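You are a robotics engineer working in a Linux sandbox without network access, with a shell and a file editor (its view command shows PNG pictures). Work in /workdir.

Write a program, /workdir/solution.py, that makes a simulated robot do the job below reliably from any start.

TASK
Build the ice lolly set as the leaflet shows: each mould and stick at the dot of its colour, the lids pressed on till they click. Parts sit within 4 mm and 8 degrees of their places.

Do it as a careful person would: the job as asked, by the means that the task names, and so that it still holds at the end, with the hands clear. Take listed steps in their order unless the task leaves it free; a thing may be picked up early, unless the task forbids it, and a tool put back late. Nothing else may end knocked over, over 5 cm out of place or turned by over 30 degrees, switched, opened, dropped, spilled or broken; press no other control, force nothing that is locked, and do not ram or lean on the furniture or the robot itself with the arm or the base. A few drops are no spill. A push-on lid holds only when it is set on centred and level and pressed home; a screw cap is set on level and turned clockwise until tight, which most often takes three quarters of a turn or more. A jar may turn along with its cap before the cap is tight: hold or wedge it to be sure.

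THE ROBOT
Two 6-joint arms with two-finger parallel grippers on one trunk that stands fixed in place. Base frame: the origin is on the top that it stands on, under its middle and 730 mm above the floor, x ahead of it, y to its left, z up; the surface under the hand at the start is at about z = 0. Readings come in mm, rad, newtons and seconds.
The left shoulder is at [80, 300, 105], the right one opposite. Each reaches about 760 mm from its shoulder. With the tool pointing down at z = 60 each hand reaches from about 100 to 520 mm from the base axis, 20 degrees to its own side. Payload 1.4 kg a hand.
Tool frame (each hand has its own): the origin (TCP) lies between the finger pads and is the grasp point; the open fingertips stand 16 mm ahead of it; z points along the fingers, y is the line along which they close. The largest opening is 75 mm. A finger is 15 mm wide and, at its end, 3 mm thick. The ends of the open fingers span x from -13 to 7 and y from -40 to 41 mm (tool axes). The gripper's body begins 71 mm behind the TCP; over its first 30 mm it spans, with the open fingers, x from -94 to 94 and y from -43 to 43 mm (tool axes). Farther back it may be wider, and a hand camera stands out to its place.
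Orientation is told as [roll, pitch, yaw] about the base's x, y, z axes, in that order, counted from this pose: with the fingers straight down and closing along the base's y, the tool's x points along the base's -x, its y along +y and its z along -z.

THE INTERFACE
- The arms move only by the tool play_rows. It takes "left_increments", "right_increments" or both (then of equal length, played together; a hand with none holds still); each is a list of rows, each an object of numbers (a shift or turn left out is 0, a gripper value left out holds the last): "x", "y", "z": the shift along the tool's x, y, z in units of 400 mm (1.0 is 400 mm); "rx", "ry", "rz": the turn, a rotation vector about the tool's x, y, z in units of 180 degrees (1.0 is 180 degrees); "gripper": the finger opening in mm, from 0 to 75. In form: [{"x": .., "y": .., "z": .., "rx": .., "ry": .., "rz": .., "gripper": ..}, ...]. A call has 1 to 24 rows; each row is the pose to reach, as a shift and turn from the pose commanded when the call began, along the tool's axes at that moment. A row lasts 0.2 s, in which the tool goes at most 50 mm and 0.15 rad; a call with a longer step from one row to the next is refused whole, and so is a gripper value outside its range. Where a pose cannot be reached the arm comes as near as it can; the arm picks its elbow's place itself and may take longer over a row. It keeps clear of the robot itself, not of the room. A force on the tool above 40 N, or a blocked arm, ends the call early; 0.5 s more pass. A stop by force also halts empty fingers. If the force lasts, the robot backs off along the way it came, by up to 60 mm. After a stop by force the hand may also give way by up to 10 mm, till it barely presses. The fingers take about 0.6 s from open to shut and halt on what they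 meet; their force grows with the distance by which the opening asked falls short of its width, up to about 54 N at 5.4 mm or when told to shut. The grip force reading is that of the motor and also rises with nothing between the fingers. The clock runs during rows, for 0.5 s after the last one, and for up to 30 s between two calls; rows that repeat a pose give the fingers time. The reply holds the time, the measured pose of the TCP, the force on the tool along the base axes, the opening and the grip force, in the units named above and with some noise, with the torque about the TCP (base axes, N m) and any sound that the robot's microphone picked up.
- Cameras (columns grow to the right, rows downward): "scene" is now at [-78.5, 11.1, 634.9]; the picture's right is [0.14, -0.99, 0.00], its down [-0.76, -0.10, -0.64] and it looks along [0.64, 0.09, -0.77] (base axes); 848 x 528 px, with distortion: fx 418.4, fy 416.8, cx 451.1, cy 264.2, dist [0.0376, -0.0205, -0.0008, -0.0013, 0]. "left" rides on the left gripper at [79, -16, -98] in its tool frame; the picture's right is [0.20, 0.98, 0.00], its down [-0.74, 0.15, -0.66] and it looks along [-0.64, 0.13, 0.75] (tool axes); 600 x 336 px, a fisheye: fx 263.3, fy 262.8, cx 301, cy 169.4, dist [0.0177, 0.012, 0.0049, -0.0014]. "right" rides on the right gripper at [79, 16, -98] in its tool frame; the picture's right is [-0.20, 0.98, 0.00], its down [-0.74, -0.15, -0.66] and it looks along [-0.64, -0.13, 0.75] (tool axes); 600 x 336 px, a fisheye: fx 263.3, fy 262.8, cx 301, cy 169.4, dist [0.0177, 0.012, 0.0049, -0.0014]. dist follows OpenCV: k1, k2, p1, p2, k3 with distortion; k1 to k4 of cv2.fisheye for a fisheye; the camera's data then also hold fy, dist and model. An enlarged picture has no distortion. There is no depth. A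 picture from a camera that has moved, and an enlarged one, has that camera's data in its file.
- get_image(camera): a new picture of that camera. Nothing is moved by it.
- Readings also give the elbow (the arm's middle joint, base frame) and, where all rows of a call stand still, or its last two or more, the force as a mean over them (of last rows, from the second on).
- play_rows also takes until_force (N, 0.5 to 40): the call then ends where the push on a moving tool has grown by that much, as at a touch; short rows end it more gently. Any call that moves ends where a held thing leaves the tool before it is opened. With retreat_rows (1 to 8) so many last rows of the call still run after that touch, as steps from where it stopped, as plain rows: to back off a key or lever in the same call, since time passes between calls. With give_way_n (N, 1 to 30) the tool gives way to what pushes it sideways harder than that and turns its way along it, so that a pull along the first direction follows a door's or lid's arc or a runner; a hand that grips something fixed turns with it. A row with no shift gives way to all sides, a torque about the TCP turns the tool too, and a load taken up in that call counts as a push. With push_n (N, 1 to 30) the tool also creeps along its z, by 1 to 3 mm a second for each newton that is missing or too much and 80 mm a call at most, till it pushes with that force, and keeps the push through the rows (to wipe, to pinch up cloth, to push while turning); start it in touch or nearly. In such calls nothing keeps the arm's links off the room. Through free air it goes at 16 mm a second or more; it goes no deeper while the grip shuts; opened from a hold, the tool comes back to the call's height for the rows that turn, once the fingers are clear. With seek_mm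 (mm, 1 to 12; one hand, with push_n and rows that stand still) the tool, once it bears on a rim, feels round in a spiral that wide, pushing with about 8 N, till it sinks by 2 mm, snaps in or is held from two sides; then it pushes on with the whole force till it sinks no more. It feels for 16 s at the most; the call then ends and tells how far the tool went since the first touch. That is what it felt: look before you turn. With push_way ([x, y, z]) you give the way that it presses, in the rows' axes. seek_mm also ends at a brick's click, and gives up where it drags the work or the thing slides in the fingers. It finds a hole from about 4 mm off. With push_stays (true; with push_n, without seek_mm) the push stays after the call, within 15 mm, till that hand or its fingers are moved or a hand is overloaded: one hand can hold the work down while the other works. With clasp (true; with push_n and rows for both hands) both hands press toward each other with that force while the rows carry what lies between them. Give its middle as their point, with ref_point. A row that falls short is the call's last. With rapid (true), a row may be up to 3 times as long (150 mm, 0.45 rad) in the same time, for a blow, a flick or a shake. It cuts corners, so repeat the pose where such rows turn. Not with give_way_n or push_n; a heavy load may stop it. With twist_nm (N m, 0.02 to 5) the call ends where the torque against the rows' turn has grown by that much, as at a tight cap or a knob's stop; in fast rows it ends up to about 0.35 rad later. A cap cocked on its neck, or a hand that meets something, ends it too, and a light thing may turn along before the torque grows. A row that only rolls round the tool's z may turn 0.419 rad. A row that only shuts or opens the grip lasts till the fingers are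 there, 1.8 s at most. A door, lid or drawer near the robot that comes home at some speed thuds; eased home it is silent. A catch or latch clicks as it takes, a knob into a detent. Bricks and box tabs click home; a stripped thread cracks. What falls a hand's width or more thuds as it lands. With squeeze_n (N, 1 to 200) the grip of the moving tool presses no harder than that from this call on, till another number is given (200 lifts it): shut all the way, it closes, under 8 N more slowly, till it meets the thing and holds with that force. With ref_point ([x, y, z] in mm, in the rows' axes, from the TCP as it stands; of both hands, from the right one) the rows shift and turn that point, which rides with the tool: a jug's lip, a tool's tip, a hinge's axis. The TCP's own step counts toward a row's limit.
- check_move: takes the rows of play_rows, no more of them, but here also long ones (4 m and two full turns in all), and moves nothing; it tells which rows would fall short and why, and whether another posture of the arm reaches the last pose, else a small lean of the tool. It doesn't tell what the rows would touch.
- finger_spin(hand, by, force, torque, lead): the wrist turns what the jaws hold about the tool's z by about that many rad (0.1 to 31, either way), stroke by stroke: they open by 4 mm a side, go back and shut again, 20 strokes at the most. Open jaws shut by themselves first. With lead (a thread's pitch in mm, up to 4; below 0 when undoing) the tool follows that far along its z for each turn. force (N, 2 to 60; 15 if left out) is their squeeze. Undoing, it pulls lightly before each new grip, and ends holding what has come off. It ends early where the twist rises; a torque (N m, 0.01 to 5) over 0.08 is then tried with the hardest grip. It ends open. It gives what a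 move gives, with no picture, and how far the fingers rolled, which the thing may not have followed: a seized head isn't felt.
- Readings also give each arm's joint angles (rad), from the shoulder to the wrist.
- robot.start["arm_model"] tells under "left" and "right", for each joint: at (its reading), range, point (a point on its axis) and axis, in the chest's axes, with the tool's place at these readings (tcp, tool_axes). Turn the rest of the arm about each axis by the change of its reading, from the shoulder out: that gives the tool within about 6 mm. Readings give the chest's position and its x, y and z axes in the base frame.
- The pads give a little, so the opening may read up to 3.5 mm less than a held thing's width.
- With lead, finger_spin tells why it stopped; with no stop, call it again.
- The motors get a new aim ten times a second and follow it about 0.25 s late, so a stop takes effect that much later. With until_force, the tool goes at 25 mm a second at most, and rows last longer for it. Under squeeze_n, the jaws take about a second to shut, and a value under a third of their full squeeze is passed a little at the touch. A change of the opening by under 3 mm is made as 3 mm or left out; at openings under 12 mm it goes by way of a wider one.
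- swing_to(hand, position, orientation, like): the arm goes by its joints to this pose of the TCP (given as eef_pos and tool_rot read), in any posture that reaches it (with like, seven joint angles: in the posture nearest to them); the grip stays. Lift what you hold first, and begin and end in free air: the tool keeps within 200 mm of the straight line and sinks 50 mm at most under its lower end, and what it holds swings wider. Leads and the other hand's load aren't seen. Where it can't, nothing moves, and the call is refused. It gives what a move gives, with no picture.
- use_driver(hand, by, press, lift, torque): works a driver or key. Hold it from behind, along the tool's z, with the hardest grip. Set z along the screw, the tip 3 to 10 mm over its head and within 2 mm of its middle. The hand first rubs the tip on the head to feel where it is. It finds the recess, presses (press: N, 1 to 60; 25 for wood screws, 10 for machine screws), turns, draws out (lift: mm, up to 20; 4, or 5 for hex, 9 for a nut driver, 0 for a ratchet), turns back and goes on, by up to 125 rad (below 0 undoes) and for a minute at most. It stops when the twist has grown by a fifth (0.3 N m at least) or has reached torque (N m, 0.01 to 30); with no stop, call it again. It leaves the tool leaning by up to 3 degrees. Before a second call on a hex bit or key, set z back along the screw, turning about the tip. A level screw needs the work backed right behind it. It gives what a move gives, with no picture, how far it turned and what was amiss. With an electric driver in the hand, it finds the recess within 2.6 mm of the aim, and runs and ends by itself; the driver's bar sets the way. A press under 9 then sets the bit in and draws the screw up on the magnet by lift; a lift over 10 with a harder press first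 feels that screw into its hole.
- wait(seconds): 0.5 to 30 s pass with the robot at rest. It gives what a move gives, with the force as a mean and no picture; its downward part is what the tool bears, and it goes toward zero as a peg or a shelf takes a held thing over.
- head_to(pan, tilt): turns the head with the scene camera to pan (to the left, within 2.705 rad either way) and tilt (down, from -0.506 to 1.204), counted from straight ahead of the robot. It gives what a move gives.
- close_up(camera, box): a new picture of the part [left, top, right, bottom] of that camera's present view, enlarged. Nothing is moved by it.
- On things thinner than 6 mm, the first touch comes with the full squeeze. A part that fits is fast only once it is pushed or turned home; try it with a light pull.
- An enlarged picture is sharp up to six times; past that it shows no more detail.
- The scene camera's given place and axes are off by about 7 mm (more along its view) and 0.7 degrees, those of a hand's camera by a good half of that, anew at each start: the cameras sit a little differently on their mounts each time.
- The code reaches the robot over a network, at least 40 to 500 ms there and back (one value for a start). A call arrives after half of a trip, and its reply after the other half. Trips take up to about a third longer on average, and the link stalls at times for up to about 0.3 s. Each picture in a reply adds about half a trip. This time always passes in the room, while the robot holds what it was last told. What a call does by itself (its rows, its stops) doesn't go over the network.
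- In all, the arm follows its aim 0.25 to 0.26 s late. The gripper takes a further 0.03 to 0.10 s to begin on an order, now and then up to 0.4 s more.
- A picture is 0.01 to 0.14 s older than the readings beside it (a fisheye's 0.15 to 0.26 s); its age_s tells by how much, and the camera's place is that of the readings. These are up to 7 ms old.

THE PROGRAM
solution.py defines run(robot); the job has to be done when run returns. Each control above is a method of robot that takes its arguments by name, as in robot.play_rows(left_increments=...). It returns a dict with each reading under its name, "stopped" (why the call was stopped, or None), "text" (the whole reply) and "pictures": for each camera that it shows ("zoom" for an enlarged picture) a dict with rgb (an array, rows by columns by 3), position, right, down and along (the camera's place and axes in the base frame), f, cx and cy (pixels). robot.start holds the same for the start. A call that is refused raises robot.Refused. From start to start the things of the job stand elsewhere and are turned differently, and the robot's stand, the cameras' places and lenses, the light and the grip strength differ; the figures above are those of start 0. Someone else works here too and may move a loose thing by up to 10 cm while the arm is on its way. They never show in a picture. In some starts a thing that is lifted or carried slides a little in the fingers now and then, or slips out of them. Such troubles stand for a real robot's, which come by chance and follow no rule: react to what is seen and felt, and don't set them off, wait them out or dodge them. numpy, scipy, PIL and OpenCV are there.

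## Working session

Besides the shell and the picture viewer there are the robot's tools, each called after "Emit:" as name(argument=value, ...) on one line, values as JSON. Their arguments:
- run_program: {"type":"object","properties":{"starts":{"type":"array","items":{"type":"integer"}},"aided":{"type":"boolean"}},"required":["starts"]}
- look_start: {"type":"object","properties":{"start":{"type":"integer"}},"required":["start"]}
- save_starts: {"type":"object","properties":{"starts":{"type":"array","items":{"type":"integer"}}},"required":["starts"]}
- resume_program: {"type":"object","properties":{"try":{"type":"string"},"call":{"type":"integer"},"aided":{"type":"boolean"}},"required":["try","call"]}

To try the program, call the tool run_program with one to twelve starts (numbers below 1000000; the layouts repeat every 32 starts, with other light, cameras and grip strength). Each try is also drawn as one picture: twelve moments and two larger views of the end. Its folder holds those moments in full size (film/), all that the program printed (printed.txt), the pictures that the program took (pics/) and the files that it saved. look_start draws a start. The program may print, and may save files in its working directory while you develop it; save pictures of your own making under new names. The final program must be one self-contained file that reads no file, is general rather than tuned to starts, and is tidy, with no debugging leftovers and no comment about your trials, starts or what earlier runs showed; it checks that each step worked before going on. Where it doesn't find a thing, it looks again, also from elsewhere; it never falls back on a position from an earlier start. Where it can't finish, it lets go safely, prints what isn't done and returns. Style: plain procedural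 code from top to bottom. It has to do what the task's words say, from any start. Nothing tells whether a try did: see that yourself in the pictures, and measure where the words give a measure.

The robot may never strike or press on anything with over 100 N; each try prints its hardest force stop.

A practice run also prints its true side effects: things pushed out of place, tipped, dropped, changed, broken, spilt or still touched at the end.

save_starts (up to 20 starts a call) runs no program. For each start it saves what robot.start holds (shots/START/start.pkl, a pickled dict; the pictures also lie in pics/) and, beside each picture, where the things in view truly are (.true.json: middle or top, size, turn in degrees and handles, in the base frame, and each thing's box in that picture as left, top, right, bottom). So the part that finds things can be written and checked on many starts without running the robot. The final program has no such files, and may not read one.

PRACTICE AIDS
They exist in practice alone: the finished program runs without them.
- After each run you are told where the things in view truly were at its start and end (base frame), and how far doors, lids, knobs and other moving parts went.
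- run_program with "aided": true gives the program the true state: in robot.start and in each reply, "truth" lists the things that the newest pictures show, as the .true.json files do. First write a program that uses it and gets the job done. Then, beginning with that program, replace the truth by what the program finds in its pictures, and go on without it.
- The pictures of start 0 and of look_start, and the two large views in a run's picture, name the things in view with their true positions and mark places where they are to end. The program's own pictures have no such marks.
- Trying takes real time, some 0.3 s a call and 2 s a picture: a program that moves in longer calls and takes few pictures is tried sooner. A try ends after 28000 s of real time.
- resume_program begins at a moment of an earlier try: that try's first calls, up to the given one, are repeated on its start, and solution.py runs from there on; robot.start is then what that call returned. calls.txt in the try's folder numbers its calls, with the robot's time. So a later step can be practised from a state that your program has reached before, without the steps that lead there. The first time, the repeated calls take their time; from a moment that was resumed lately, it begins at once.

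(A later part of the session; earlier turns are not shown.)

```bash
cd /workdir/dev; cat b.sh debug.py emu.py ed.py w1.py v.py
```

```text
#!/bin/bash
cd /workdir; echo "${1:-{\}}" > dev/cfg.json; cat src/p*.py dev/debug.py > solution.py; python3 -m pyflakes solution.py 2>/dev/null | grep -v "redefinition" | head; python3 -c "import ast;ast.parse(open('solution.py').read())"; cat dev/cfg.json


# ======== development hooks
import pickle as _pk, os as _os, time as _tm, copy as _cp, traceback as _tb, json as _js
np.set_printoptions(precision=1, suppress=True, linewidth=200)
_CFG = _js.load(open('/workdir/dev/cfg.json'))
_LOG = open('log.txt', 'w', buffering=1)
_G = Record(n=0, t=0, job=None, t0=_tm.time(), k=0, pics=[])
_print = print
def _p(*a): _print(f'[{_G.n} {_G.t:.0f}s {_tm.time()-_G.t0:.0f}r]', *a, file=_LOG)
class _Robot:
    def __init__(s, r): s.r = r; s.start = r.start; s.Refused = r.Refused
    def __getattr__(s, name):
        f = getattr(s.r, name)
        def call(**k):
            out = f(**k); _G.n += 1; _G.t = out.get('t', _G.t); _G.last = out
            if name in ('close_up', 'get_image'): _G.pics = _G.pics[-1:] + [out['pictures']]
            if name == 'play_rows':
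                extra = [l for l in out['text'].split('\n') if not l.startswith(('left_', 'right_', 't:', 'chest', 'head'))]
                extra = [l for l in extra if l.strip() and not l.startswith(('stops so far', 'hardest'))]
                if 'heard' in out['text'] and _CFG.get('keys'): _p(list(out))
                extra = [l for l in extra if 'joints allow' not in l]
                if (extra and _CFG.get('text')) or out['stopped'] or any(w in out['text'] for w in ('sound', 'short', 'click', 'thud', 'leant', 'heard')): _p('   TEXT', extra)
            return out
        return call
def _say(t): return f"{t.colour} {t.kind} {middle_of(t)} yaw {np.degrees(heading(t.T[:3,1]))-90:.1f} tilt {np.degrees(np.arccos(np.clip(t.T[2,2],-1,1))):.1f} m {getattr(t,'match',0):.2f}/{getattr(t,'seen',0):.0f}"
def _six(v): return np.r_[v[:3], np.degrees(v[3:])]
def _overlay(view, things, scene):
    im = (255 * np.clip(view.image / np.percentile(view.image, 99.5), 0, 1) ** .75).astype(np.uint8)[..., ::-1].copy()
    for t in things:
        for u, v in edge_points(view, t, scene, 6).uv: cv2.circle(im, (int(u * 16), int(v * 16)), 13, (255, 0, 255) if t.colour != 'purple' else (0, 255, 0), -1, cv2.LINE_AA, 4)
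    return cv2.resize(im, (im.shape[1] * 500 // im.shape[0], 500), interpolation=cv2.INTER_AREA)
def _shot(views, things, scene, tag):
    _os.makedirs('dbg', exist_ok=True)
    cv2.imwrite(f'dbg/{_G.n:04d}_{tag}.jpg', np.hstack([_overlay(v, things, scene) for v in views]), [1, 88])
def _wrap(name):
    def deco(new):
        old = globals()[name]; globals()[name] = lambda *a, **k: new(old, *a, **k)
    return deco
def _slim(v):
    v = _cp.copy(v); v.image = np.float16(v.image); return v
@_wrap('look')
def _(old, job, arm, points, targets, freedoms, *a):
    T0, g0 = arm.T, arm.grasp
    pre = _pk.dumps((_bare(job), arm.hand, points, targets, freedoms, a)) if _CFG.get('keep') else 0
    views = old(job, arm, points, targets, freedoms, *a)
    who = _tb.extract_stack()[-3].name
    _p('  look', who, 'hand', _six(offset(pose(T0[:3, 3]), arm.T @ inv(T0))), '|', *[_six(f.moved) for f in freedoms], '|', *[f'{t.kind} {t.match:.2f}/{t.seen:.0f}' for t in targets])
    _shot(views, targets, everything(job), who)
    if _CFG.get('keep'): _pk.dump((pre, _G.pics[-2:], who), open(f'dbg/{_G.n:04d}.pkl', 'wb'))
    return views
@_wrap('find_stand')
def _(old, job):
    T = job.base.T; r = old(job); _p('  stand', _six(offset(T, job.base.T @ inv(T))), f'{job.base.match:.2f}'); return r
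@_wrap('fit_arm')
def _(old, job, arm, s):
    before = _six(offset(job.base.T, s[-1][1] @ inv(arm.T @ arm.mount))); old(job, arm, s)
    _p('  cal', arm.hand, len(s), f'm {job.base.match:.2f} pred', before, 'after', _six(offset(job.base.T, s[-1][1] @ inv(arm.T @ arm.mount))))
@_wrap('calibrate')
def _(old, job, arm):
    if _CFG.get('survey'):
        _save(job, 'job_0.pkl'); v = wide_view(job, 'scene'); _shot([v], job.parts + [job.base], everything(job), 'survey'); raise SystemError('done')
    r = old(job, arm); _p('calibrated', arm.hand, 'zero', np.degrees(arm.zero), 'mount', _six(offset(np.eye(4), inv(arm.told_mount) @ arm.mount)), 'stand', _six(offset(job.base.T, arm.stand))); return r
@_wrap('settle')
def _(old, job, arm, T, *a):
    n = _G.n; left = old(job, arm, T, *a)
    _p('    settle', a, 'x', _G.n - n, f'z {T[2,3]:.1f} left', left, f'{np.degrees(gap_between(arm.T,T)[1]):.1f}deg F', np.array(_G.last[arm.hand + '_force'])); return left
@_wrap('reach')
def _(old, job, arm, T, *a):
    P = arm.T[:3, 3]; old(job, arm, T, *a)
    if _CFG.get('reach'): _p('      reach', T[:3, 3] - P, 'err', T[:3, 3] - arm.T[:3, 3], f'{np.degrees(gap_between(arm.T,T)[1]):.1f}deg bias', np.round(np.degrees(arm.bias) * 100))
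@_wrap('route')
def _(old, job, arm, *a):
    way, gaps = old(job, arm, *a); _p('    route', arm.hand, len(way), f'gaps {gaps[0]:.0f} {gaps.min():.0f} {gaps[-1]:.0f}', way[-1]); return way, gaps
@_wrap('set_fingers')
def _(old, job, arm, *a):
    old(job, arm, *a); _p('    fingers', *a, '->', arm.opening, _G.last[arm.hand + '_grip_force'])
@_wrap('press')
def _(old, job, arm, f):
    z = arm.T[:3, 3].copy(); old(job, arm, f); _p('    press', f, 'moved', arm.T[:3, 3] - z, 'high', round(arm.held.T[2, 3] - 81, 1), 'clicks', job.clicks)
@_wrap('survey')
def _(old, job, *a):
    n = len(job.parts); old(job, *a)
    _p('survey', a, 'missing', [(c, missing(job, c)) for c in WANTED if missing(job, c)])
    for t in job.parts[n:]: _p('   ', _say(t))
@_wrap('choose')
def _(old, job, seats):
    plan = old(job, seats); T = plan.item.T @ plan.grips[0][0]
    _p('PLAN', _say(plan.item), 'x', plan.x, plan.arm.hand, f'cost {plan.cost:.1f} skew {plan.skew is not UPRIGHT} tilt {np.degrees(np.arccos(-T[2,2])):.0f}', [f'{w} {t[:3, 3]} {t[:3, 2]}' for t, w in plan.grips], 'meet' if plan.meeting is not None else '')
    return plan
@_wrap('place')
def _(old, job, arm, x):
    item = arm.held
    try: old(job, arm, x)
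    finally: _p('PLACED' if item.seat is not None else 'FAILED', _say(item), 'off', carry(inv(drawn_pose(job, item.kind, x)), middle_of(item)) - item.shape.middle)
def print(*a): _p('PRINT', *a); _print(*a)
@_wrap('forget')
def _(old, job, item):
    _p('FORGET', _tb.extract_stack()[-3].name, _say(item)); old(job, item)
def _bare(job):
    j = _cp.copy(job); j.robot = None; j.lenses = {c: Record(lens=v.lens, image=np.zeros(v.image.shape[:2] + (0,))) for c, v in job.lenses.items()}
    return j
def _save(job, name): _pk.dump(_bare(job), open(name, 'wb'))
@_wrap('take_stock')
def _(old, job):
    _G.job = job; _save(job, f'job_{_G.n}.pkl')
    if (empty_seats(job) or [[0]])[0][0] == _CFG.get('until') or _G.k >= _CFG.get('seats', 99): raise SystemError('done')
    _G.k += 1; old(job)
def _load(name):
    job = _pk.load(open(name, 'rb'))
    for t in job.room + everything(job): t.shape = SHAPES[t.kind]; t.__dict__.setdefault('shifts', 0)
    for a in job.arms.values(): a.__dict__.setdefault('bias', np.zeros(6))
    if hasattr(job, 'scene_fix'): job.scene_mount = inv(inv(job.scene_fix) @ job.scene_T) @ job.scene_T
    return job
_run = run
def run(robot):
    robot = _Robot(robot)
    try:
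        if _CFG.get('resume'):
            job = _load(_CFG['resume']); job.robot = robot; _G.n = int(_CFG['resume'].split('_')[-1][:-4])
            if _CFG.get('exp'): exec(open(_CFG['exp']).read(), globals()); experiment(job)
            else: build(job); finish(job)
        else: _run(robot)
    except SystemError: pass
    except Exception: print(_tb.format_exc()[-700:])
    finally:
        _p('END', _tb.format_exc()[-1500:])
        if _G.job: print('seated', sum(t.seat is not None for t in _G.job.parts), 'calls', _G.n, f'real {_tm.time()-_G.t0:.0f}')
import pickle,numpy as np,cv2,sys,time,os,json
os.system('cat /workdir/src/p*.py > /workdir/dev/lib.py') if not os.environ.get('NOBUILD') else 0
import lib as S, mont
np.set_printoptions(precision=1,suppress=True,linewidth=170)
class Emu:
    def __init__(s,run):
        s.L=pickle.load(open(run+'/log.pkl','rb')); s.start=s.L[0]['start']; s.wide=s.L[1]['pic']; s.tiles=[l['pic'] for l in s.L[4:]]; s.n=0
    def get_image(s,camera): return dict(pictures={camera:s.wide})
    def close_up(s,camera,box):
        s.n+=1; v=S.Record(lens=s.wide,T=np.eye(4)); r=S.sight_line(v,np.array([box[:2],box[2:]],float)); r=r[:,:2]/r[:,2:]
        f=min(848/(r[1,0]-r[0,0]),527/(r[1,1]-r[0,1])); c=np.array([424,263.5])-f*r.mean(0)
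        u,w=np.meshgrid(np.arange(848.),np.arange(527.)); P=np.stack([(u-c[0])/f,(w-c[1])/f,u*0+1],-1)
        uv=S.project(v,P).astype(np.float32); out=ref=cv2.remap(s.wide['rgb'],uv[...,0],uv[...,1],cv2.INTER_CUBIC); best=np.zeros(u.shape)
        for t in s.tiles:
            uv=S.project(S.Record(lens=t),P).astype(np.float32); m=np.minimum(np.minimum(uv[...,0],846-uv[...,0]),np.minimum(uv[...,1],525-uv[...,1]))
            if (m>best).any():
                im=cv2.remap(t['rgb'],uv[...,0],uv[...,1],cv2.INTER_CUBIC); g=ref[m>0].mean()/im[m>0].mean()
                out=np.where((m>best)[...,None],np.clip(im*g,0,255),out); best=np.maximum(m,best)
        return dict(pictures=dict(zoom=dict({k:s.wide[k] for k in('position','right','down','along')},rgb=out.astype(np.uint8),f=f,cx=c[0],cy=c[1])))
def newjob(e):
    job=S.Record(robot=e,arms={h:S.new_arm(e.start,h) for h in S.SIDE},white={},lenses={},scene_mount=np.eye(4),parts=[],fixtures=[],room=[S.thing('table',T=np.eye(4)),S.thing('trunk',T=np.eye(4))])
    for h,a in job.arms.items(): S.note_tool(a,S.read_tool(e.L[1]['r'],h))
    return job
def overlay(view,things,scale=1,scene=None):
    im=cv2.resize((255*np.clip(view.image/np.percentile(view.image,99.5),0,1)**.75).astype(np.uint8)[...,::-1],None,fx=scale,fy=scale,interpolation=cv2.INTER_CUBIC)
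    for t in things:
        if len(t.shape.edges): P=S.edge_points(view,t,[x for x in scene or things if x.kind not in('wall','table','trunk')],3).uv
        else:
            for o in S.outlines(view,t) if t.kind not in('wall','table','trunk') else []: cv2.polylines(im,[np.int32(o*scale)],True,(255,255,0),1)
            P=S.pixels(view,S.carry(t.T,np.outer(np.arange(-600,600,10),S.Y))) if t.kind=='wall' else []
        for u,v in P: cv2.circle(im,(int(((u+.5)*scale-.5)*16),int(((v+.5)*scale-.5)*16)),10,(0,0,255),-1,cv2.LINE_AA,4)
    return im
def tilt(t): return np.degrees(np.arccos(np.clip(t.T[2,2],-1,1)))
def say(t): return f"{t.colour} {t.kind} {S.middle_of(t)} yaw {np.degrees(S.heading(t.T[:3,1]))-90:.0f} tilt {tilt(t):.0f} m {getattr(t,'match',0):.2f} seen {getattr(t,'seen',0):.0f}"
import glob
def load_look(run,n):
    pre,pics,who=pickle.load(open(glob.glob(f'/workdir/runs/{run}*/dbg/{n:04d}.pkl')[0],'rb'))
    job,hand,points,targets,freedoms,a=pickle.loads(pre)
    for t in job.room+S.everything(job): t.shape=S.SHAPES[t.kind]
    it=iter(pics); job.robot=S.Record(close_up=lambda **k:dict(pictures=next(it)),get_image=lambda **k:dict(pictures=next(it)))
    return job,job.arms[hand],points,targets,freedoms,a
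def read_pic(f):
    p=json.load(open(f[:-3]+'json')); p={k:(np.array(v) if isinstance(v,list) else v) for k,v in p.items()}; p['rgb']=cv2.imread(f)[...,::-1].copy(); return p
def load_job(run,n):
    job=pickle.load(open(glob.glob(f'/workdir/runs/{run}*/job_{n}.pkl')[0],'rb'))
    for t in job.room+S.everything(job): t.shape=S.SHAPES[t.kind]
    return job
def why_not(job,item,hand,skew=S.UPRIGHT,top=12):
    arm=job.arms[hand]; g=S.grips_of(item.kind); tools=item.T@g.tools@skew
    ang=S.link_angles(arm,tools); room=S.joint_room(ang-arm.zero); rows=[]
    ok=np.flatnonzero((room>0.04)&(tools[:,2,2]<=0))
    obs=S.obstacles(job,item)
    for k in ok:
        parts=S.arm_parts(arm,arm.fix@S.link_poses(ang[k],hand),g.widths[k]+S.SPARE)[:5]
        G=np.array([[S.clearance(S.balls_of(p),[o]) for o in obs]+[4*S.clearance(S.balls_of(p),[item])-2] for p in parts])
        i,j=np.unravel_index(G.argmin(),G.shape)
        rows.append((G.min(),f"{parts[i].kind} vs {(obs+[item])[j].colour} {(obs+[item])[j].kind}",g.widths[k],g.tools[k][:3,3],np.round(tools[k][:3,2],2),np.round(ang[k],2),G.min(1)))
    rows.sort(key=lambda r:-r[0])
    print(len(ok),'reachable')
    for r in rows[:top]: print(f'{r[0]:.1f}',*r[1:])
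import glob,re
def rep(old,new,count=1):
    hits=[f for f in sorted(glob.glob('/workdir/src/p*.py'))+['/workdir/dev/debug.py'] if old in open(f).read()]
    assert len(hits)==1,(old[:60],hits)
    s=open(hits[0]).read(); assert count!=1 or s.count(old)==1,(old[:60],s.count(old))
    open(hits[0],'w').write(s.replace(old,new))
def fn(text):
    """replace the top-level function named in the LAST def of text by text"""
    name=re.findall(r'^def (\w+)\(',text,re.M)[-1]
    for f in sorted(glob.glob('/workdir/src/p*.py')):
        s=open(f).read(); m=re.search(r'^def '+name+r'\(.*?(?=^\S|\Z)',s,re.M|re.S)
        if m:
            open(f,'w').write(s[:m.start()]+text.strip('\n')+'\n\n\n'+s[m.end():]); return
    raise KeyError(name)
def drop(name):
    for f in sorted(glob.glob('/workdir/src/p*.py')):
        s=open(f).read(); m=re.search(r'^def '+name+r'\(.*?(?=^\S|\Z)',s,re.M|re.S)
        if m: open(f,'w').write(s[:m.start()]+s[m.end():]); return
    raise KeyError(name)
from emu import *
import sys
job=load_job(sys.argv[1],sys.argv[2])
for t in S.loose_parts(job):
    if t.kind==sys.argv[3]:
        print(say(t))
        why_not(job,t,'left',top=5)
        for sk in S.SKEWS: why_not(job,t,'left',sk,top=2)
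for w in job.room+job.fixtures: print(w.kind,w.T[:3,3],np.degrees(S.heading(w.T[:3,0])))
import sys,glob,cv2,mont
d=glob.glob(f'/workdir/runs/{sys.argv[1]}*')[0]
f=[glob.glob(f'{d}/dbg/{int(n):04d}_*.jpg')[0] for n in sys.argv[2].split(',')]
mont.mont([cv2.imread(x) for x in f],int(sys.argv[3]) if len(sys.argv)>3 else 2,'/workdir/tmp/a.png',int(sys.argv[4]) if len(sys.argv)>4 else 950,[x.split('/')[-1] for x in f])
```

```bash
cd /workdir/dev; ./b.sh '{"survey":1}'; ls ../runs/031_start44 ../runs/031_start44/pics; cat ../runs/031_start44/log.txt | head
```

```text
{"survey":1}
../runs/031_start44:
calls.txt
film
film.png
log.txt
pics
printed.txt
solution.py

../runs/031_start44/pics:
000_left.json
000_left.png
000_right.json
000_right.png
000_scene.json
000_scene.png
006_scene.json
006_scene.png
008_scene.json
008_scene.png
010_scene.json
010_scene.png
012_scene.json
012_scene.png
[11 14s 11r] PRINT Giving up: the base is not to be seen
[11 14s 11r] PRINT Not in place: blue deck (not found), blue frame (not found), blue frame (not found), purple mould (not found), purple stick (not found), yellow mould (not found), yellow stick (not found), red mould (not found), red stick (not found), orange mould (not found), orange stick (not found), green mould (not found), green stick (not found), pink filler (not found), white lid (not found), white lid (not found), white lid (not found), white lid (not found), white lid (not found)
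[11 14s 11r] END NoneType: None
```

Emit:
run_program(starts=[46,47,48,49,50,51,52,53,54])

```text
start 46: the program ran to its end; ended at 15 s after 11 calls; force stops 0; side effects: none; picture: runs/032_start46/film.png
truly, at the start (base frame, mm): lolly stand base middle [393.0, -5.0, 13.0], turned -85.0 degrees; end frame middle [379.0, -340.0, 43.0], turned -8.0 degrees; end frame middle [443.0, -349.0, 43.0], turned -8.0 degrees; mould deck middle [362.0, -241.0, 24.0], turned -8.0 degrees; lolly mould middle [390.0, 368.0, 47.0], turned 0.0 degrees; lolly stick middle [443.0, 294.0, 58.0], turned 0.0 degrees; lolly mould middle [533.0, 439.0, 11.0], turned 66.0 degrees; lolly stick middle [337.0, 294.0, 58.0], turned 0.0 degrees; lolly mould middle [336.0, 368.0, 47.0], turned 0.0 degrees; lolly stick middle [499.0, 294.0, 58.0], turned 0.0 degrees; lolly mould middle [444.0, 368.0, 47.0], turned 0.0 degrees; lolly stick middle [391.0, 294.0, 58.0], turned 0.0 degrees; lolly mould middle [259.0, 447.0, 38.0], turned -153.0 degrees; lolly stick middle [283.0, 294.0, 58.0], turned 0.0 degrees; lolly filler middle [546.0, -305.0, 32.0], turned -53.0 degrees; drip lid middle [335.0, 249.0, 17.0], turned 81.0 degrees
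truly, at the end (base frame, mm): lolly stand base middle [393.0, -5.0, 13.0], turned -85.0 degrees; end frame middle [379.0, -340.0, 43.0], turned -8.0 degrees; end frame middle [443.0, -349.0, 43.0], turned -8.0 degrees; mould deck middle [362.0, -241.0, 24.0], turned -8.0 degrees; lolly mould middle [390.0, 368.0, 47.0], turned 0.0 degrees; lolly stick middle [443.0, 294.0, 58.0], turned 0.0 degrees; lolly mould middle [533.0, 439.0, 11.0], turned 66.0 degrees; lolly stick middle [337.0, 294.0, 58.0], turned 0.0 degrees; lolly mould middle [336.0, 368.0, 47.0], turned 0.0 degrees; lolly stick middle [499.0, 294.0, 58.0], turned 0.0 degrees; lolly mould middle [444.0, 368.0, 47.0], turned 0.0 degrees; lolly stick middle [391.0, 294.0, 58.0], turned 0.0 degrees; lolly mould middle [259.0, 447.0, 38.0], turned -153.0 degrees; lolly stick middle [283.0, 294.0, 58.0], turned 0.0 degrees; lolly filler middle [546.0, -305.0, 32.0], turned -53.0 degrees; drip lid middle [335.0, 249.0, 17.0], turned 81.0 degrees
Giving up: the base is not to be seen
Not in place: blue deck (not found), blue frame (not found), blue frame (not found), purple mould (not found), purple stick (not found), yellow mould (not found), yellow stick (not found), red mould (not found), red stick (not found), orange mould (not found), orange stick (not found), green mould (not found), green stick (not found), pink filler (not found), white lid (not found), white lid (not found), white lid (not found), white lid (not found), white lid (not found)

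start 47: the program ran to its end; ended at 25 s after 22 calls; force stops 0; side effects: none; picture: runs/032_start47/film.png
truly, at the start (base frame, mm): lolly stand base middle [372.0, 7.0, 13.0], turned -94.0 degrees; end frame middle [413.0, -325.0, 43.0], turned 13.0 degrees; end frame middle [476.0, -311.0, 43.0], turned 13.0 degrees; mould deck middle [362.0, -238.0, 24.0], turned 13.0 degrees; lolly mould middle [390.0, 368.0, 47.0], turned 0.0 degrees; lolly stick middle [443.0, 294.0, 58.0], turned 0.0 degrees; lolly mould middle [478.0, 432.0, 38.0], turned 95.0 degrees; lolly stick middle [337.0, 294.0, 58.0], turned 0.0 degrees; lolly mould middle [336.0, 368.0, 47.0], turned 0.0 degrees; lolly stick middle [499.0, 294.0, 58.0], turned 0.0 degrees; lolly mould middle [444.0, 368.0, 47.0], turned 0.0 degrees; lolly stick middle [391.0, 294.0, 58.0], turned 0.0 degrees; lolly mould middle [226.0, 397.0, 38.0], turned -159.0 degrees; lolly stick middle [283.0, 294.0, 58.0], turned 0.0 degrees; lolly filler middle [475.0, 50.0, 32.0], turned -141.0 degrees; drip lid middle [336.0, 216.0, 17.0], turned 0.0 degrees
truly, at the end (base frame, mm): lolly stand base middle [372.0, 7.0, 13.0], turned -94.0 degrees; end frame middle [413.0, -325.0, 43.0], turned 13.0 degrees; end frame middle [476.0, -311.0, 43.0], turned 13.0 degrees; mould deck middle [362.0, -238.0, 24.0], turned 13.0 degrees; lolly mould middle [390.0, 368.0, 47.0], turned 0.0 degrees; lolly stick middle [443.0, 294.0, 58.0], turned 0.0 degrees; lolly mould middle [478.0, 432.0, 38.0], turned 95.0 degrees; lolly stick middle [337.0, 294.0, 58.0], turned 0.0 degrees; lolly mould middle [336.0, 368.0, 47.0], turned 0.0 degrees; lolly stick middle [499.0, 294.0, 58.0], turned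 0.0 degrees; lolly mould middle [444.0, 368.0, 47.0], turned 0.0 degrees; lolly stick middle [391.0, 294.0, 58.0], turned 0.0 degrees; lolly mould middle [226.0, 397.0, 38.0], turned -159.0 degrees; lolly stick middle [283.0, 294.0, 58.0], turned 0.0 degrees; lolly filler middle [475.0, 50.0, 32.0], turned -141.0 degrees; drip lid middle [336.0, 216.0, 17.0], turned 0.0 degrees

start 48: the program ran to its end; ended at 20 s after 22 calls; force stops 0; side effects: none; picture: runs/032_start48/film.png
truly, at the start (base frame, mm): lolly stand base middle [330.0, 50.0, 13.0], turned -90.0 degrees; end frame middle [370.0, -266.0, 43.0], turned 0.0 degrees; end frame middle [435.0, -266.0, 43.0], turned 0.0 degrees; mould deck middle [340.0, -170.0, 24.0], turned 0.0 degrees; lolly mould middle [309.0, 390.0, 47.0], turned -63.0 degrees; lolly stick middle [393.0, 344.0, 58.0], turned 0.0 degrees; lolly mould middle [529.0, 495.0, 11.0], turned 4.0 degrees; lolly stick middle [287.0, 344.0, 58.0], turned 0.0 degrees; lolly mould middle [309.0, 497.0, 11.0], turned -94.0 degrees; lolly stick middle [449.0, 344.0, 58.0], turned 0.0 degrees; lolly mould middle [394.0, 418.0, 47.0], turned 0.0 degrees; lolly stick middle [341.0, 344.0, 58.0], turned 0.0 degrees; lolly mould middle [232.0, 418.0, 47.0], turned 0.0 degrees; lolly stick middle [233.0, 344.0, 58.0], turned 0.0 degrees; lolly filler middle [355.0, -350.0, 32.0], turned -81.0 degrees; drip lid middle [286.0, 266.0, 17.0], turned 0.0 degrees
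truly, at the end (base frame, mm): lolly stand base middle [330.0, 50.0, 13.0], turned -90.0 degrees; end frame middle [370.0, -266.0, 43.0], turned 0.0 degrees; end frame middle [435.0, -266.0, 43.0], turned 0.0 degrees; mould deck middle [340.0, -170.0, 24.0], turned 0.0 degrees; lolly mould middle [309.0, 390.0, 47.0], turned -63.0 degrees; lolly stick middle [393.0, 344.0, 58.0], turned 0.0 degrees; lolly mould middle [529.0, 495.0, 11.0], turned 4.0 degrees; lolly stick middle [287.0, 344.0, 58.0], turned 0.0 degrees; lolly mould middle [309.0, 497.0, 11.0], turned -94.0 degrees; lolly stick middle [449.0, 344.0, 58.0], turned 0.0 degrees; lolly mould middle [394.0, 418.0, 47.0], turned 0.0 degrees; lolly stick middle [341.0, 344.0, 58.0], turned 0.0 degrees; lolly mould middle [232.0, 418.0, 47.0], turned 0.0 degrees; lolly stick middle [233.0, 344.0, 58.0], turned 0.0 degrees; lolly filler middle [355.0, -350.0, 32.0], turned -81.0 degrees; drip lid middle [286.0, 266.0, 17.0], turned 0.0 degrees

start 49: the program ran to its end; ended at 25 s after 24 calls; force stops 0; side effects: none; picture: runs/032_start49/film.png
truly, at the start (base frame, mm): lolly stand base middle [382.0, 9.0, 13.0], turned -93.0 degrees; end frame middle [409.0, -317.0, 43.0], turned 5.0 degrees; end frame middle [474.0, -312.0, 43.0], turned 5.0 degrees; mould deck middle [371.0, -224.0, 24.0], turned 5.0 degrees; lolly mould middle [390.0, 368.0, 47.0], turned 0.0 degrees; lolly stick middle [443.0, 294.0, 58.0], turned 0.0 degrees; lolly mould middle [589.0, 383.0, 11.0], turned 35.0 degrees; lolly stick middle [337.0, 294.0, 58.0], turned 0.0 degrees; lolly mould middle [336.0, 368.0, 47.0], turned 0.0 degrees; lolly stick middle [499.0, 294.0, 58.0], turned 0.0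 degrees; lolly mould middle [440.0, 431.0, 38.0], turned -156.0 degrees; lolly stick middle [391.0, 294.0, 58.0], turned 0.0 degrees; lolly mould middle [282.0, 434.0, 38.0], turned 69.0 degrees; lolly stick middle [283.0, 294.0, 58.0], turned 0.0 degrees; lolly filler middle [308.0, -293.0, 41.0], turned -85.0 degrees; drip lid middle [336.0, 216.0, 17.0], turned 0.0 degrees
truly, at the end (base frame, mm): lolly stand base middle [382.0, 9.0, 13.0], turned -93.0 degrees; end frame middle [409.0, -317.0, 43.0], turned 5.0 degrees; end frame middle [474.0, -312.0, 43.0], turned 5.0 degrees; mould deck middle [371.0, -224.0, 24.0], turned 5.0 degrees; lolly mould middle [390.0, 368.0, 47.0], turned 0.0 degrees; lolly stick middle [443.0, 294.0, 58.0], turned 0.0 degrees; lolly mould middle [589.0, 383.0, 11.0], turned 35.0 degrees; lolly stick middle [337.0, 294.0, 58.0], turned 0.0 degrees; lolly mould middle [336.0, 368.0, 47.0], turned 0.0 degrees; lolly stick middle [499.0, 294.0, 58.0], turned 0.0 degrees; lolly mould middle [440.0, 431.0, 38.0], turned -156.0 degrees; lolly stick middle [391.0, 294.0, 58.0], turned 0.0 degrees; lolly mould middle [282.0, 434.0, 38.0], turned 69.0 degrees; lolly stick middle [283.0, 294.0, 58.0], turned 0.0 degrees; lolly filler middle [308.0, -293.0, 41.0], turned -85.0 degrees; drip lid middle [336.0, 216.0, 17.0], turned 0.0 degrees

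start 50: the program ran to its end; ended at 13 s after 11 calls; force stops 0; side effects: none; picture: runs/032_start50/film.png
truly, at the start (base frame, mm): lolly stand base middle [389.0, -7.0, 13.0], turned -88.0 degrees; end frame middle [387.0, -358.0, 43.0], turned -9.0 degrees; end frame middle [452.0, -368.0, 43.0], turned -9.0 degrees; mould deck middle [372.0, -258.0, 24.0], turned -9.0 degrees; lolly mould middle [374.0, 441.0, 38.0], turned 93.0 degrees; lolly stick middle [443.0, 294.0, 58.0], turned 0.0 degrees; lolly stick middle [337.0, 294.0, 58.0], turned 0.0 degrees; lolly mould middle [336.0, 368.0, 47.0], turned 0.0 degrees; lolly stick middle [499.0, 294.0, 58.0], turned 0.0 degrees; lolly mould middle [459.0, 441.0, 11.0], turned -98.0 degrees; lolly stick middle [391.0, 294.0, 58.0], turned 0.0 degrees; lolly mould middle [229.0, 377.0, 38.0], turned 65.0 degrees; lolly stick middle [283.0, 294.0, 58.0], turned 0.0 degrees; lolly filler middle [493.0, -349.0, 41.0], turned -102.0 degrees; drip lid middle [336.0, 216.0, 17.0], turned 0.0 degrees; drip lid middle [390.0, 216.0, 17.0], turned 0.0 degrees
truly, at the end (base frame, mm): lolly stand base middle [389.0, -7.0, 13.0], turned -88.0 degrees; end frame middle [387.0, -358.0, 43.0], turned -9.0 degrees; end frame middle [452.0, -368.0, 43.0], turned -9.0 degrees; mould deck middle [372.0, -258.0, 24.0], turned -9.0 degrees; lolly mould middle [374.0, 441.0, 38.0], turned 93.0 degrees; lolly stick middle [443.0, 294.0, 58.0], turned 0.0 degrees; lolly mould middle [529.0, 421.0, 38.0], turned 106.0 degrees; lolly stick middle [337.0, 294.0, 58.0], turned 0.0 degrees; lolly mould middle [336.0, 368.0, 47.0], turned 0.0 degrees; lolly stick middle [499.0, 294.0, 58.0], turned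 0.0 degrees; lolly mould middle [459.0, 441.0, 11.0], turned -98.0 degrees; lolly stick middle [391.0, 294.0, 58.0], turned 0.0 degrees; lolly mould middle [229.0, 377.0, 38.0], turned 65.0 degrees; lolly stick middle [283.0, 294.0, 58.0], turned 0.0 degrees; lolly filler middle [493.0, -349.0, 41.0], turned -102.0 degrees; drip lid middle [336.0, 216.0, 17.0], turned 0.0 degrees
Giving up: the base is not to be seen
Not in place: blue deck (not found), blue frame (not found), blue frame (not found), purple mould (not found), purple stick (not found), yellow mould (not found), yellow stick (not found), red mould (not found), red stick (not found), orange mould (not found), orange stick (not found), green mould (not found), green stick (not found), pink filler (not found), white lid (not found), white lid (not found), white lid (not found), white lid (not found), white lid (not found)

start 51: the program ran to its end; ended at 13 s after 11 calls; force stops 0; side effects: none; picture: runs/032_start51/film.png
truly, at the start (base frame, mm): lolly stand base middle [416.0, 10.0, 13.0], turned -86.0 degrees; end frame middle [420.0, -316.0, 43.0], turned 0.0 degrees; end frame middle [485.0, -316.0, 43.0], turned 0.0 degrees; mould deck middle [390.0, -220.0, 24.0], turned 0.0 degrees; lolly mould middle [382.0, 434.0, 38.0], turned -101.0 degrees; lolly stick middle [445.0, 294.0, 58.0], turned 0.0 degrees; lolly mould middle [524.0, 396.0, 47.0], turned 59.0 degrees; lolly stick middle [337.0, 294.0, 58.0], turned 0.0 degrees; lolly mould middle [365.0, 384.0, 47.0], turned -18.0 degrees; lolly stick middle [497.0, 294.0, 58.0], turned 0.0 degrees; lolly mould middle [444.0, 368.0, 47.0], turned 0.0 degrees; lolly stick middle [391.0, 294.0, 58.0], turned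 0.0 degrees; lolly mould middle [218.0, 436.0, 38.0], turned -8.0 degrees; lolly stick middle [282.0, 294.0, 58.0], turned 0.0 degrees; lolly filler middle [291.0, -404.0, 32.0], turned -162.0 degrees; drip lid middle [336.0, 216.0, 17.0], turned 0.0 degrees
truly, at the end (base frame, mm): lolly stand base middle [416.0, 10.0, 13.0], turned -86.0 degrees; end frame middle [420.0, -316.0, 43.0], turned 0.0 degrees; end frame middle [485.0, -316.0, 43.0], turned 0.0 degrees; mould deck middle [390.0, -220.0, 24.0], turned 0.0 degrees; lolly mould middle [382.0, 434.0, 38.0], turned -101.0 degrees; lolly stick middle [445.0, 294.0, 58.0], turned 0.0 degrees; lolly mould middle [524.0, 396.0, 47.0], turned 59.0 degrees; lolly stick middle [337.0, 294.0, 58.0], turned 0.0 degrees; lolly mould middle [365.0, 384.0, 47.0], turned -18.0 degrees; lolly stick middle [497.0, 294.0, 58.0], turned 0.0 degrees; lolly mould middle [444.0, 368.0, 47.0], turned 0.0 degrees; lolly stick middle [391.0, 294.0, 58.0], turned 0.0 degrees; lolly mould middle [218.0, 436.0, 38.0], turned -8.0 degrees; lolly stick middle [282.0, 294.0, 58.0], turned 0.0 degrees; lolly filler middle [291.0, -404.0, 32.0], turned -162.0 degrees; drip lid middle [336.0, 216.0, 17.0], turned 0.0 degrees
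Giving up: the base is not to be seen
Not in place: blue deck (not found), blue frame (not found), blue frame (not found), purple mould (not found), purple stick (not found), yellow mould (not found), yellow stick (not found), red mould (not found), red stick (not found), orange mould (not found), orange stick (not found), green mould (not found), green stick (not found), pink filler (not found), white lid (not found), white lid (not found), white lid (not found), white lid (not found), white lid (not found)

start 52: the program ran to its end; ended at 23 s after 24 calls; force stops 0; side effects: none; picture: runs/032_start52/film.png
truly, at the start (base frame, mm): lolly stand base middle [403.0, -2.0, 13.0], turned -106.0 degrees; end frame middle [399.0, -338.0, 43.0], turned -7.0 degrees; end frame middle [463.0, -346.0, 43.0], turned -7.0 degrees; mould deck middle [381.0, -239.0, 24.0], turned -7.0 degrees; lolly mould middle [384.0, 453.0, 38.0], turned 158.0 degrees; lolly stick middle [443.0, 294.0, 58.0], turned 0.0 degrees; lolly mould middle [462.0, 441.0, 38.0], turned 103.0 degrees; lolly stick middle [337.0, 294.0, 58.0], turned 0.0 degrees; lolly mould middle [336.0, 368.0, 47.0], turned 0.0 degrees; lolly stick middle [499.0, 294.0, 58.0], turned 0.0 degrees; lolly mould middle [444.0, 368.0, 47.0], turned 0.0 degrees; lolly stick middle [391.0, 294.0, 58.0], turned 0.0 degrees; lolly mould middle [316.0, 442.0, 38.0], turned 154.0 degrees; lolly stick middle [283.0, 294.0, 58.0], turned 0.0 degrees; lolly filler middle [640.0, -291.0, 32.0], turned -64.0 degrees; drip lid middle [336.0, 216.0, 17.0], turned 0.0 degrees
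truly, at the end (base frame, mm): lolly stand base middle [403.0, -2.0, 13.0], turned -106.0 degrees; end frame middle [399.0, -338.0, 43.0], turned -7.0 degrees; end frame middle [463.0, -346.0, 43.0], turned -7.0 degrees; mould deck middle [381.0, -239.0, 24.0], turned -7.0 degrees; lolly mould middle [384.0, 453.0, 38.0], turned 158.0 degrees; lolly stick middle [443.0, 294.0, 58.0], turned 0.0 degrees; lolly mould middle [462.0, 441.0, 38.0], turned 103.0 degrees; lolly stick middle [337.0, 294.0, 58.0], turned 0.0 degrees; lolly mould middle [336.0, 368.0, 47.0], turned 0.0 degrees; lolly stick middle [499.0, 294.0, 58.0], turned 0.0 degrees; lolly mould middle [444.0, 368.0, 47.0], turned 0.0 degrees; lolly stick middle [391.0, 294.0, 58.0], turned 0.0 degrees; lolly mould middle [316.0, 442.0, 38.0], turned 154.0 degrees; lolly stick middle [283.0, 294.0, 58.0], turned 0.0 degrees; lolly filler middle [640.0, -291.0, 32.0], turned -64.0 degrees; drip lid middle [336.0, 216.0, 17.0], turned 0.0 degrees

start 53: the program ran to its end; ended at 22 s after 26 calls; force stops 0; side effects: none; picture: runs/032_start53/film.png
truly, at the start (base frame, mm): lolly stand base middle [381.0, 44.0, 13.0], turned -88.0 degrees; end frame middle [405.0, -292.0, 43.0], turned 6.0 degrees; end frame middle [469.0, -285.0, 43.0], turned 6.0 degrees; mould deck middle [365.0, -199.0, 24.0], turned 6.0 degrees; lolly mould middle [392.0, 483.0, 38.0], turned -17.0 degrees; lolly stick middle [443.0, 344.0, 58.0], turned 0.0 degrees; lolly mould middle [584.0, 427.0, 11.0], turned 163.0 degrees; lolly stick middle [337.0, 344.0, 58.0], turned 0.0 degrees; lolly mould middle [326.0, 486.0, 38.0], turned 145.0 degrees; lolly stick middle [499.0, 344.0, 58.0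], turned 0.0 degrees; lolly mould middle [444.0, 418.0, 47.0], turned 0.0 degrees; lolly stick middle [391.0, 344.0, 58.0], turned 0.0 degrees; lolly mould middle [257.0, 440.0, 47.0], turned -14.0 degrees; lolly stick middle [283.0, 344.0, 58.0], turned 0.0 degrees; lolly filler middle [493.0, 9.0, 32.0], turned -143.0 degrees; drip lid middle [336.0, 266.0, 17.0], turned 0.0 degrees
truly, at the end (base frame, mm): lolly stand base middle [381.0, 44.0, 13.0], turned -88.0 degrees; end frame middle [405.0, -292.0, 43.0], turned 6.0 degrees; end frame middle [469.0, -285.0, 43.0], turned 6.0 degrees; mould deck middle [365.0, -199.0, 24.0], turned 6.0 degrees; lolly mould middle [392.0, 483.0, 38.0], turned -17.0 degrees; lolly stick middle [443.0, 344.0, 58.0], turned 0.0 degrees; lolly mould middle [584.0, 427.0, 11.0], turned 163.0 degrees; lolly stick middle [337.0, 344.0, 58.0], turned 0.0 degrees; lolly mould middle [326.0, 486.0, 38.0], turned 145.0 degrees; lolly stick middle [499.0, 344.0, 58.0], turned 0.0 degrees; lolly mould middle [444.0, 418.0, 47.0], turned 0.0 degrees; lolly stick middle [391.0, 344.0, 58.0], turned 0.0 degrees; lolly mould middle [257.0, 440.0, 47.0], turned -14.0 degrees; lolly stick middle [283.0, 344.0, 58.0], turned 0.0 degrees; lolly filler middle [493.0, 9.0, 32.0], turned -143.0 degrees; drip lid middle [336.0, 266.0, 17.0], turned 0.0 degrees

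start 54: the program ran to its end; ended at 28 s after 24 calls; force stops 0; side effects: none; picture: runs/032_start54/film.png
truly, at the start (base frame, mm): lolly stand base middle [324.0, 38.0, 13.0], turned -93.0 degrees; end frame middle [370.0, -266.0, 43.0], turned 0.0 degrees; end frame middle [435.0, -266.0, 43.0], turned 0.0 degrees; mould deck middle [340.0, -170.0, 24.0], turned 0.0 degrees; lolly mould middle [328.0, 503.0, 38.0], turned -70.0 degrees; lolly stick middle [396.0, 354.0, 58.0], turned 2.0 degrees; lolly mould middle [525.0, 448.0, 38.0], turned 67.0 degrees; lolly stick middle [289.0, 351.0, 58.0], turned 2.0 degrees; lolly mould middle [287.0, 425.0, 47.0], turned 2.0 degrees; lolly stick middle [451.0, 356.0, 58.0], turned 2.0 degrees; lolly mould middle [405.0, 481.0, 38.0], turned 121.0 degrees; lolly stick middle [343.0, 353.0, 58.0], turned 2.0 degrees; lolly mould middle [247.0, 514.0, 38.0], turned 48.0 degrees; lolly stick middle [235.0, 350.0, 58.0], turned 2.0 degrees; lolly filler middle [357.0, -371.0, 32.0], turned -102.0 degrees; drip lid middle [291.0, 273.0, 17.0], turned 2.0 degrees
truly, at the end (base frame, mm): lolly stand base middle [324.0, 38.0, 13.0], turned -93.0 degrees; end frame middle [370.0, -266.0, 43.0], turned 0.0 degrees; end frame middle [435.0, -266.0, 43.0], turned 0.0 degrees; mould deck middle [340.0, -170.0, 24.0], turned 0.0 degrees; lolly mould middle [328.0, 503.0, 38.0], turned -70.0 degrees; lolly stick middle [396.0, 354.0, 58.0], turned 2.0 degrees; lolly mould middle [525.0, 448.0, 38.0], turned 67.0 degrees; lolly stick middle [289.0, 351.0, 58.0], turned 2.0 degrees; lolly mould middle [287.0, 425.0, 47.0], turned 2.0 degrees; lolly stick middle [451.0, 356.0, 58.0], turned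 2.0 degrees; lolly mould middle [405.0, 481.0, 38.0], turned 121.0 degrees; lolly stick middle [343.0, 353.0, 58.0], turned 2.0 degrees; lolly mould middle [247.0, 514.0, 38.0], turned 48.0 degrees; lolly stick middle [235.0, 350.0, 58.0], turned 2.0 degrees; lolly filler middle [357.0, -371.0, 32.0], turned -102.0 degrees; drip lid middle [291.0, 273.0, 17.0], turned 2.0 degrees
```

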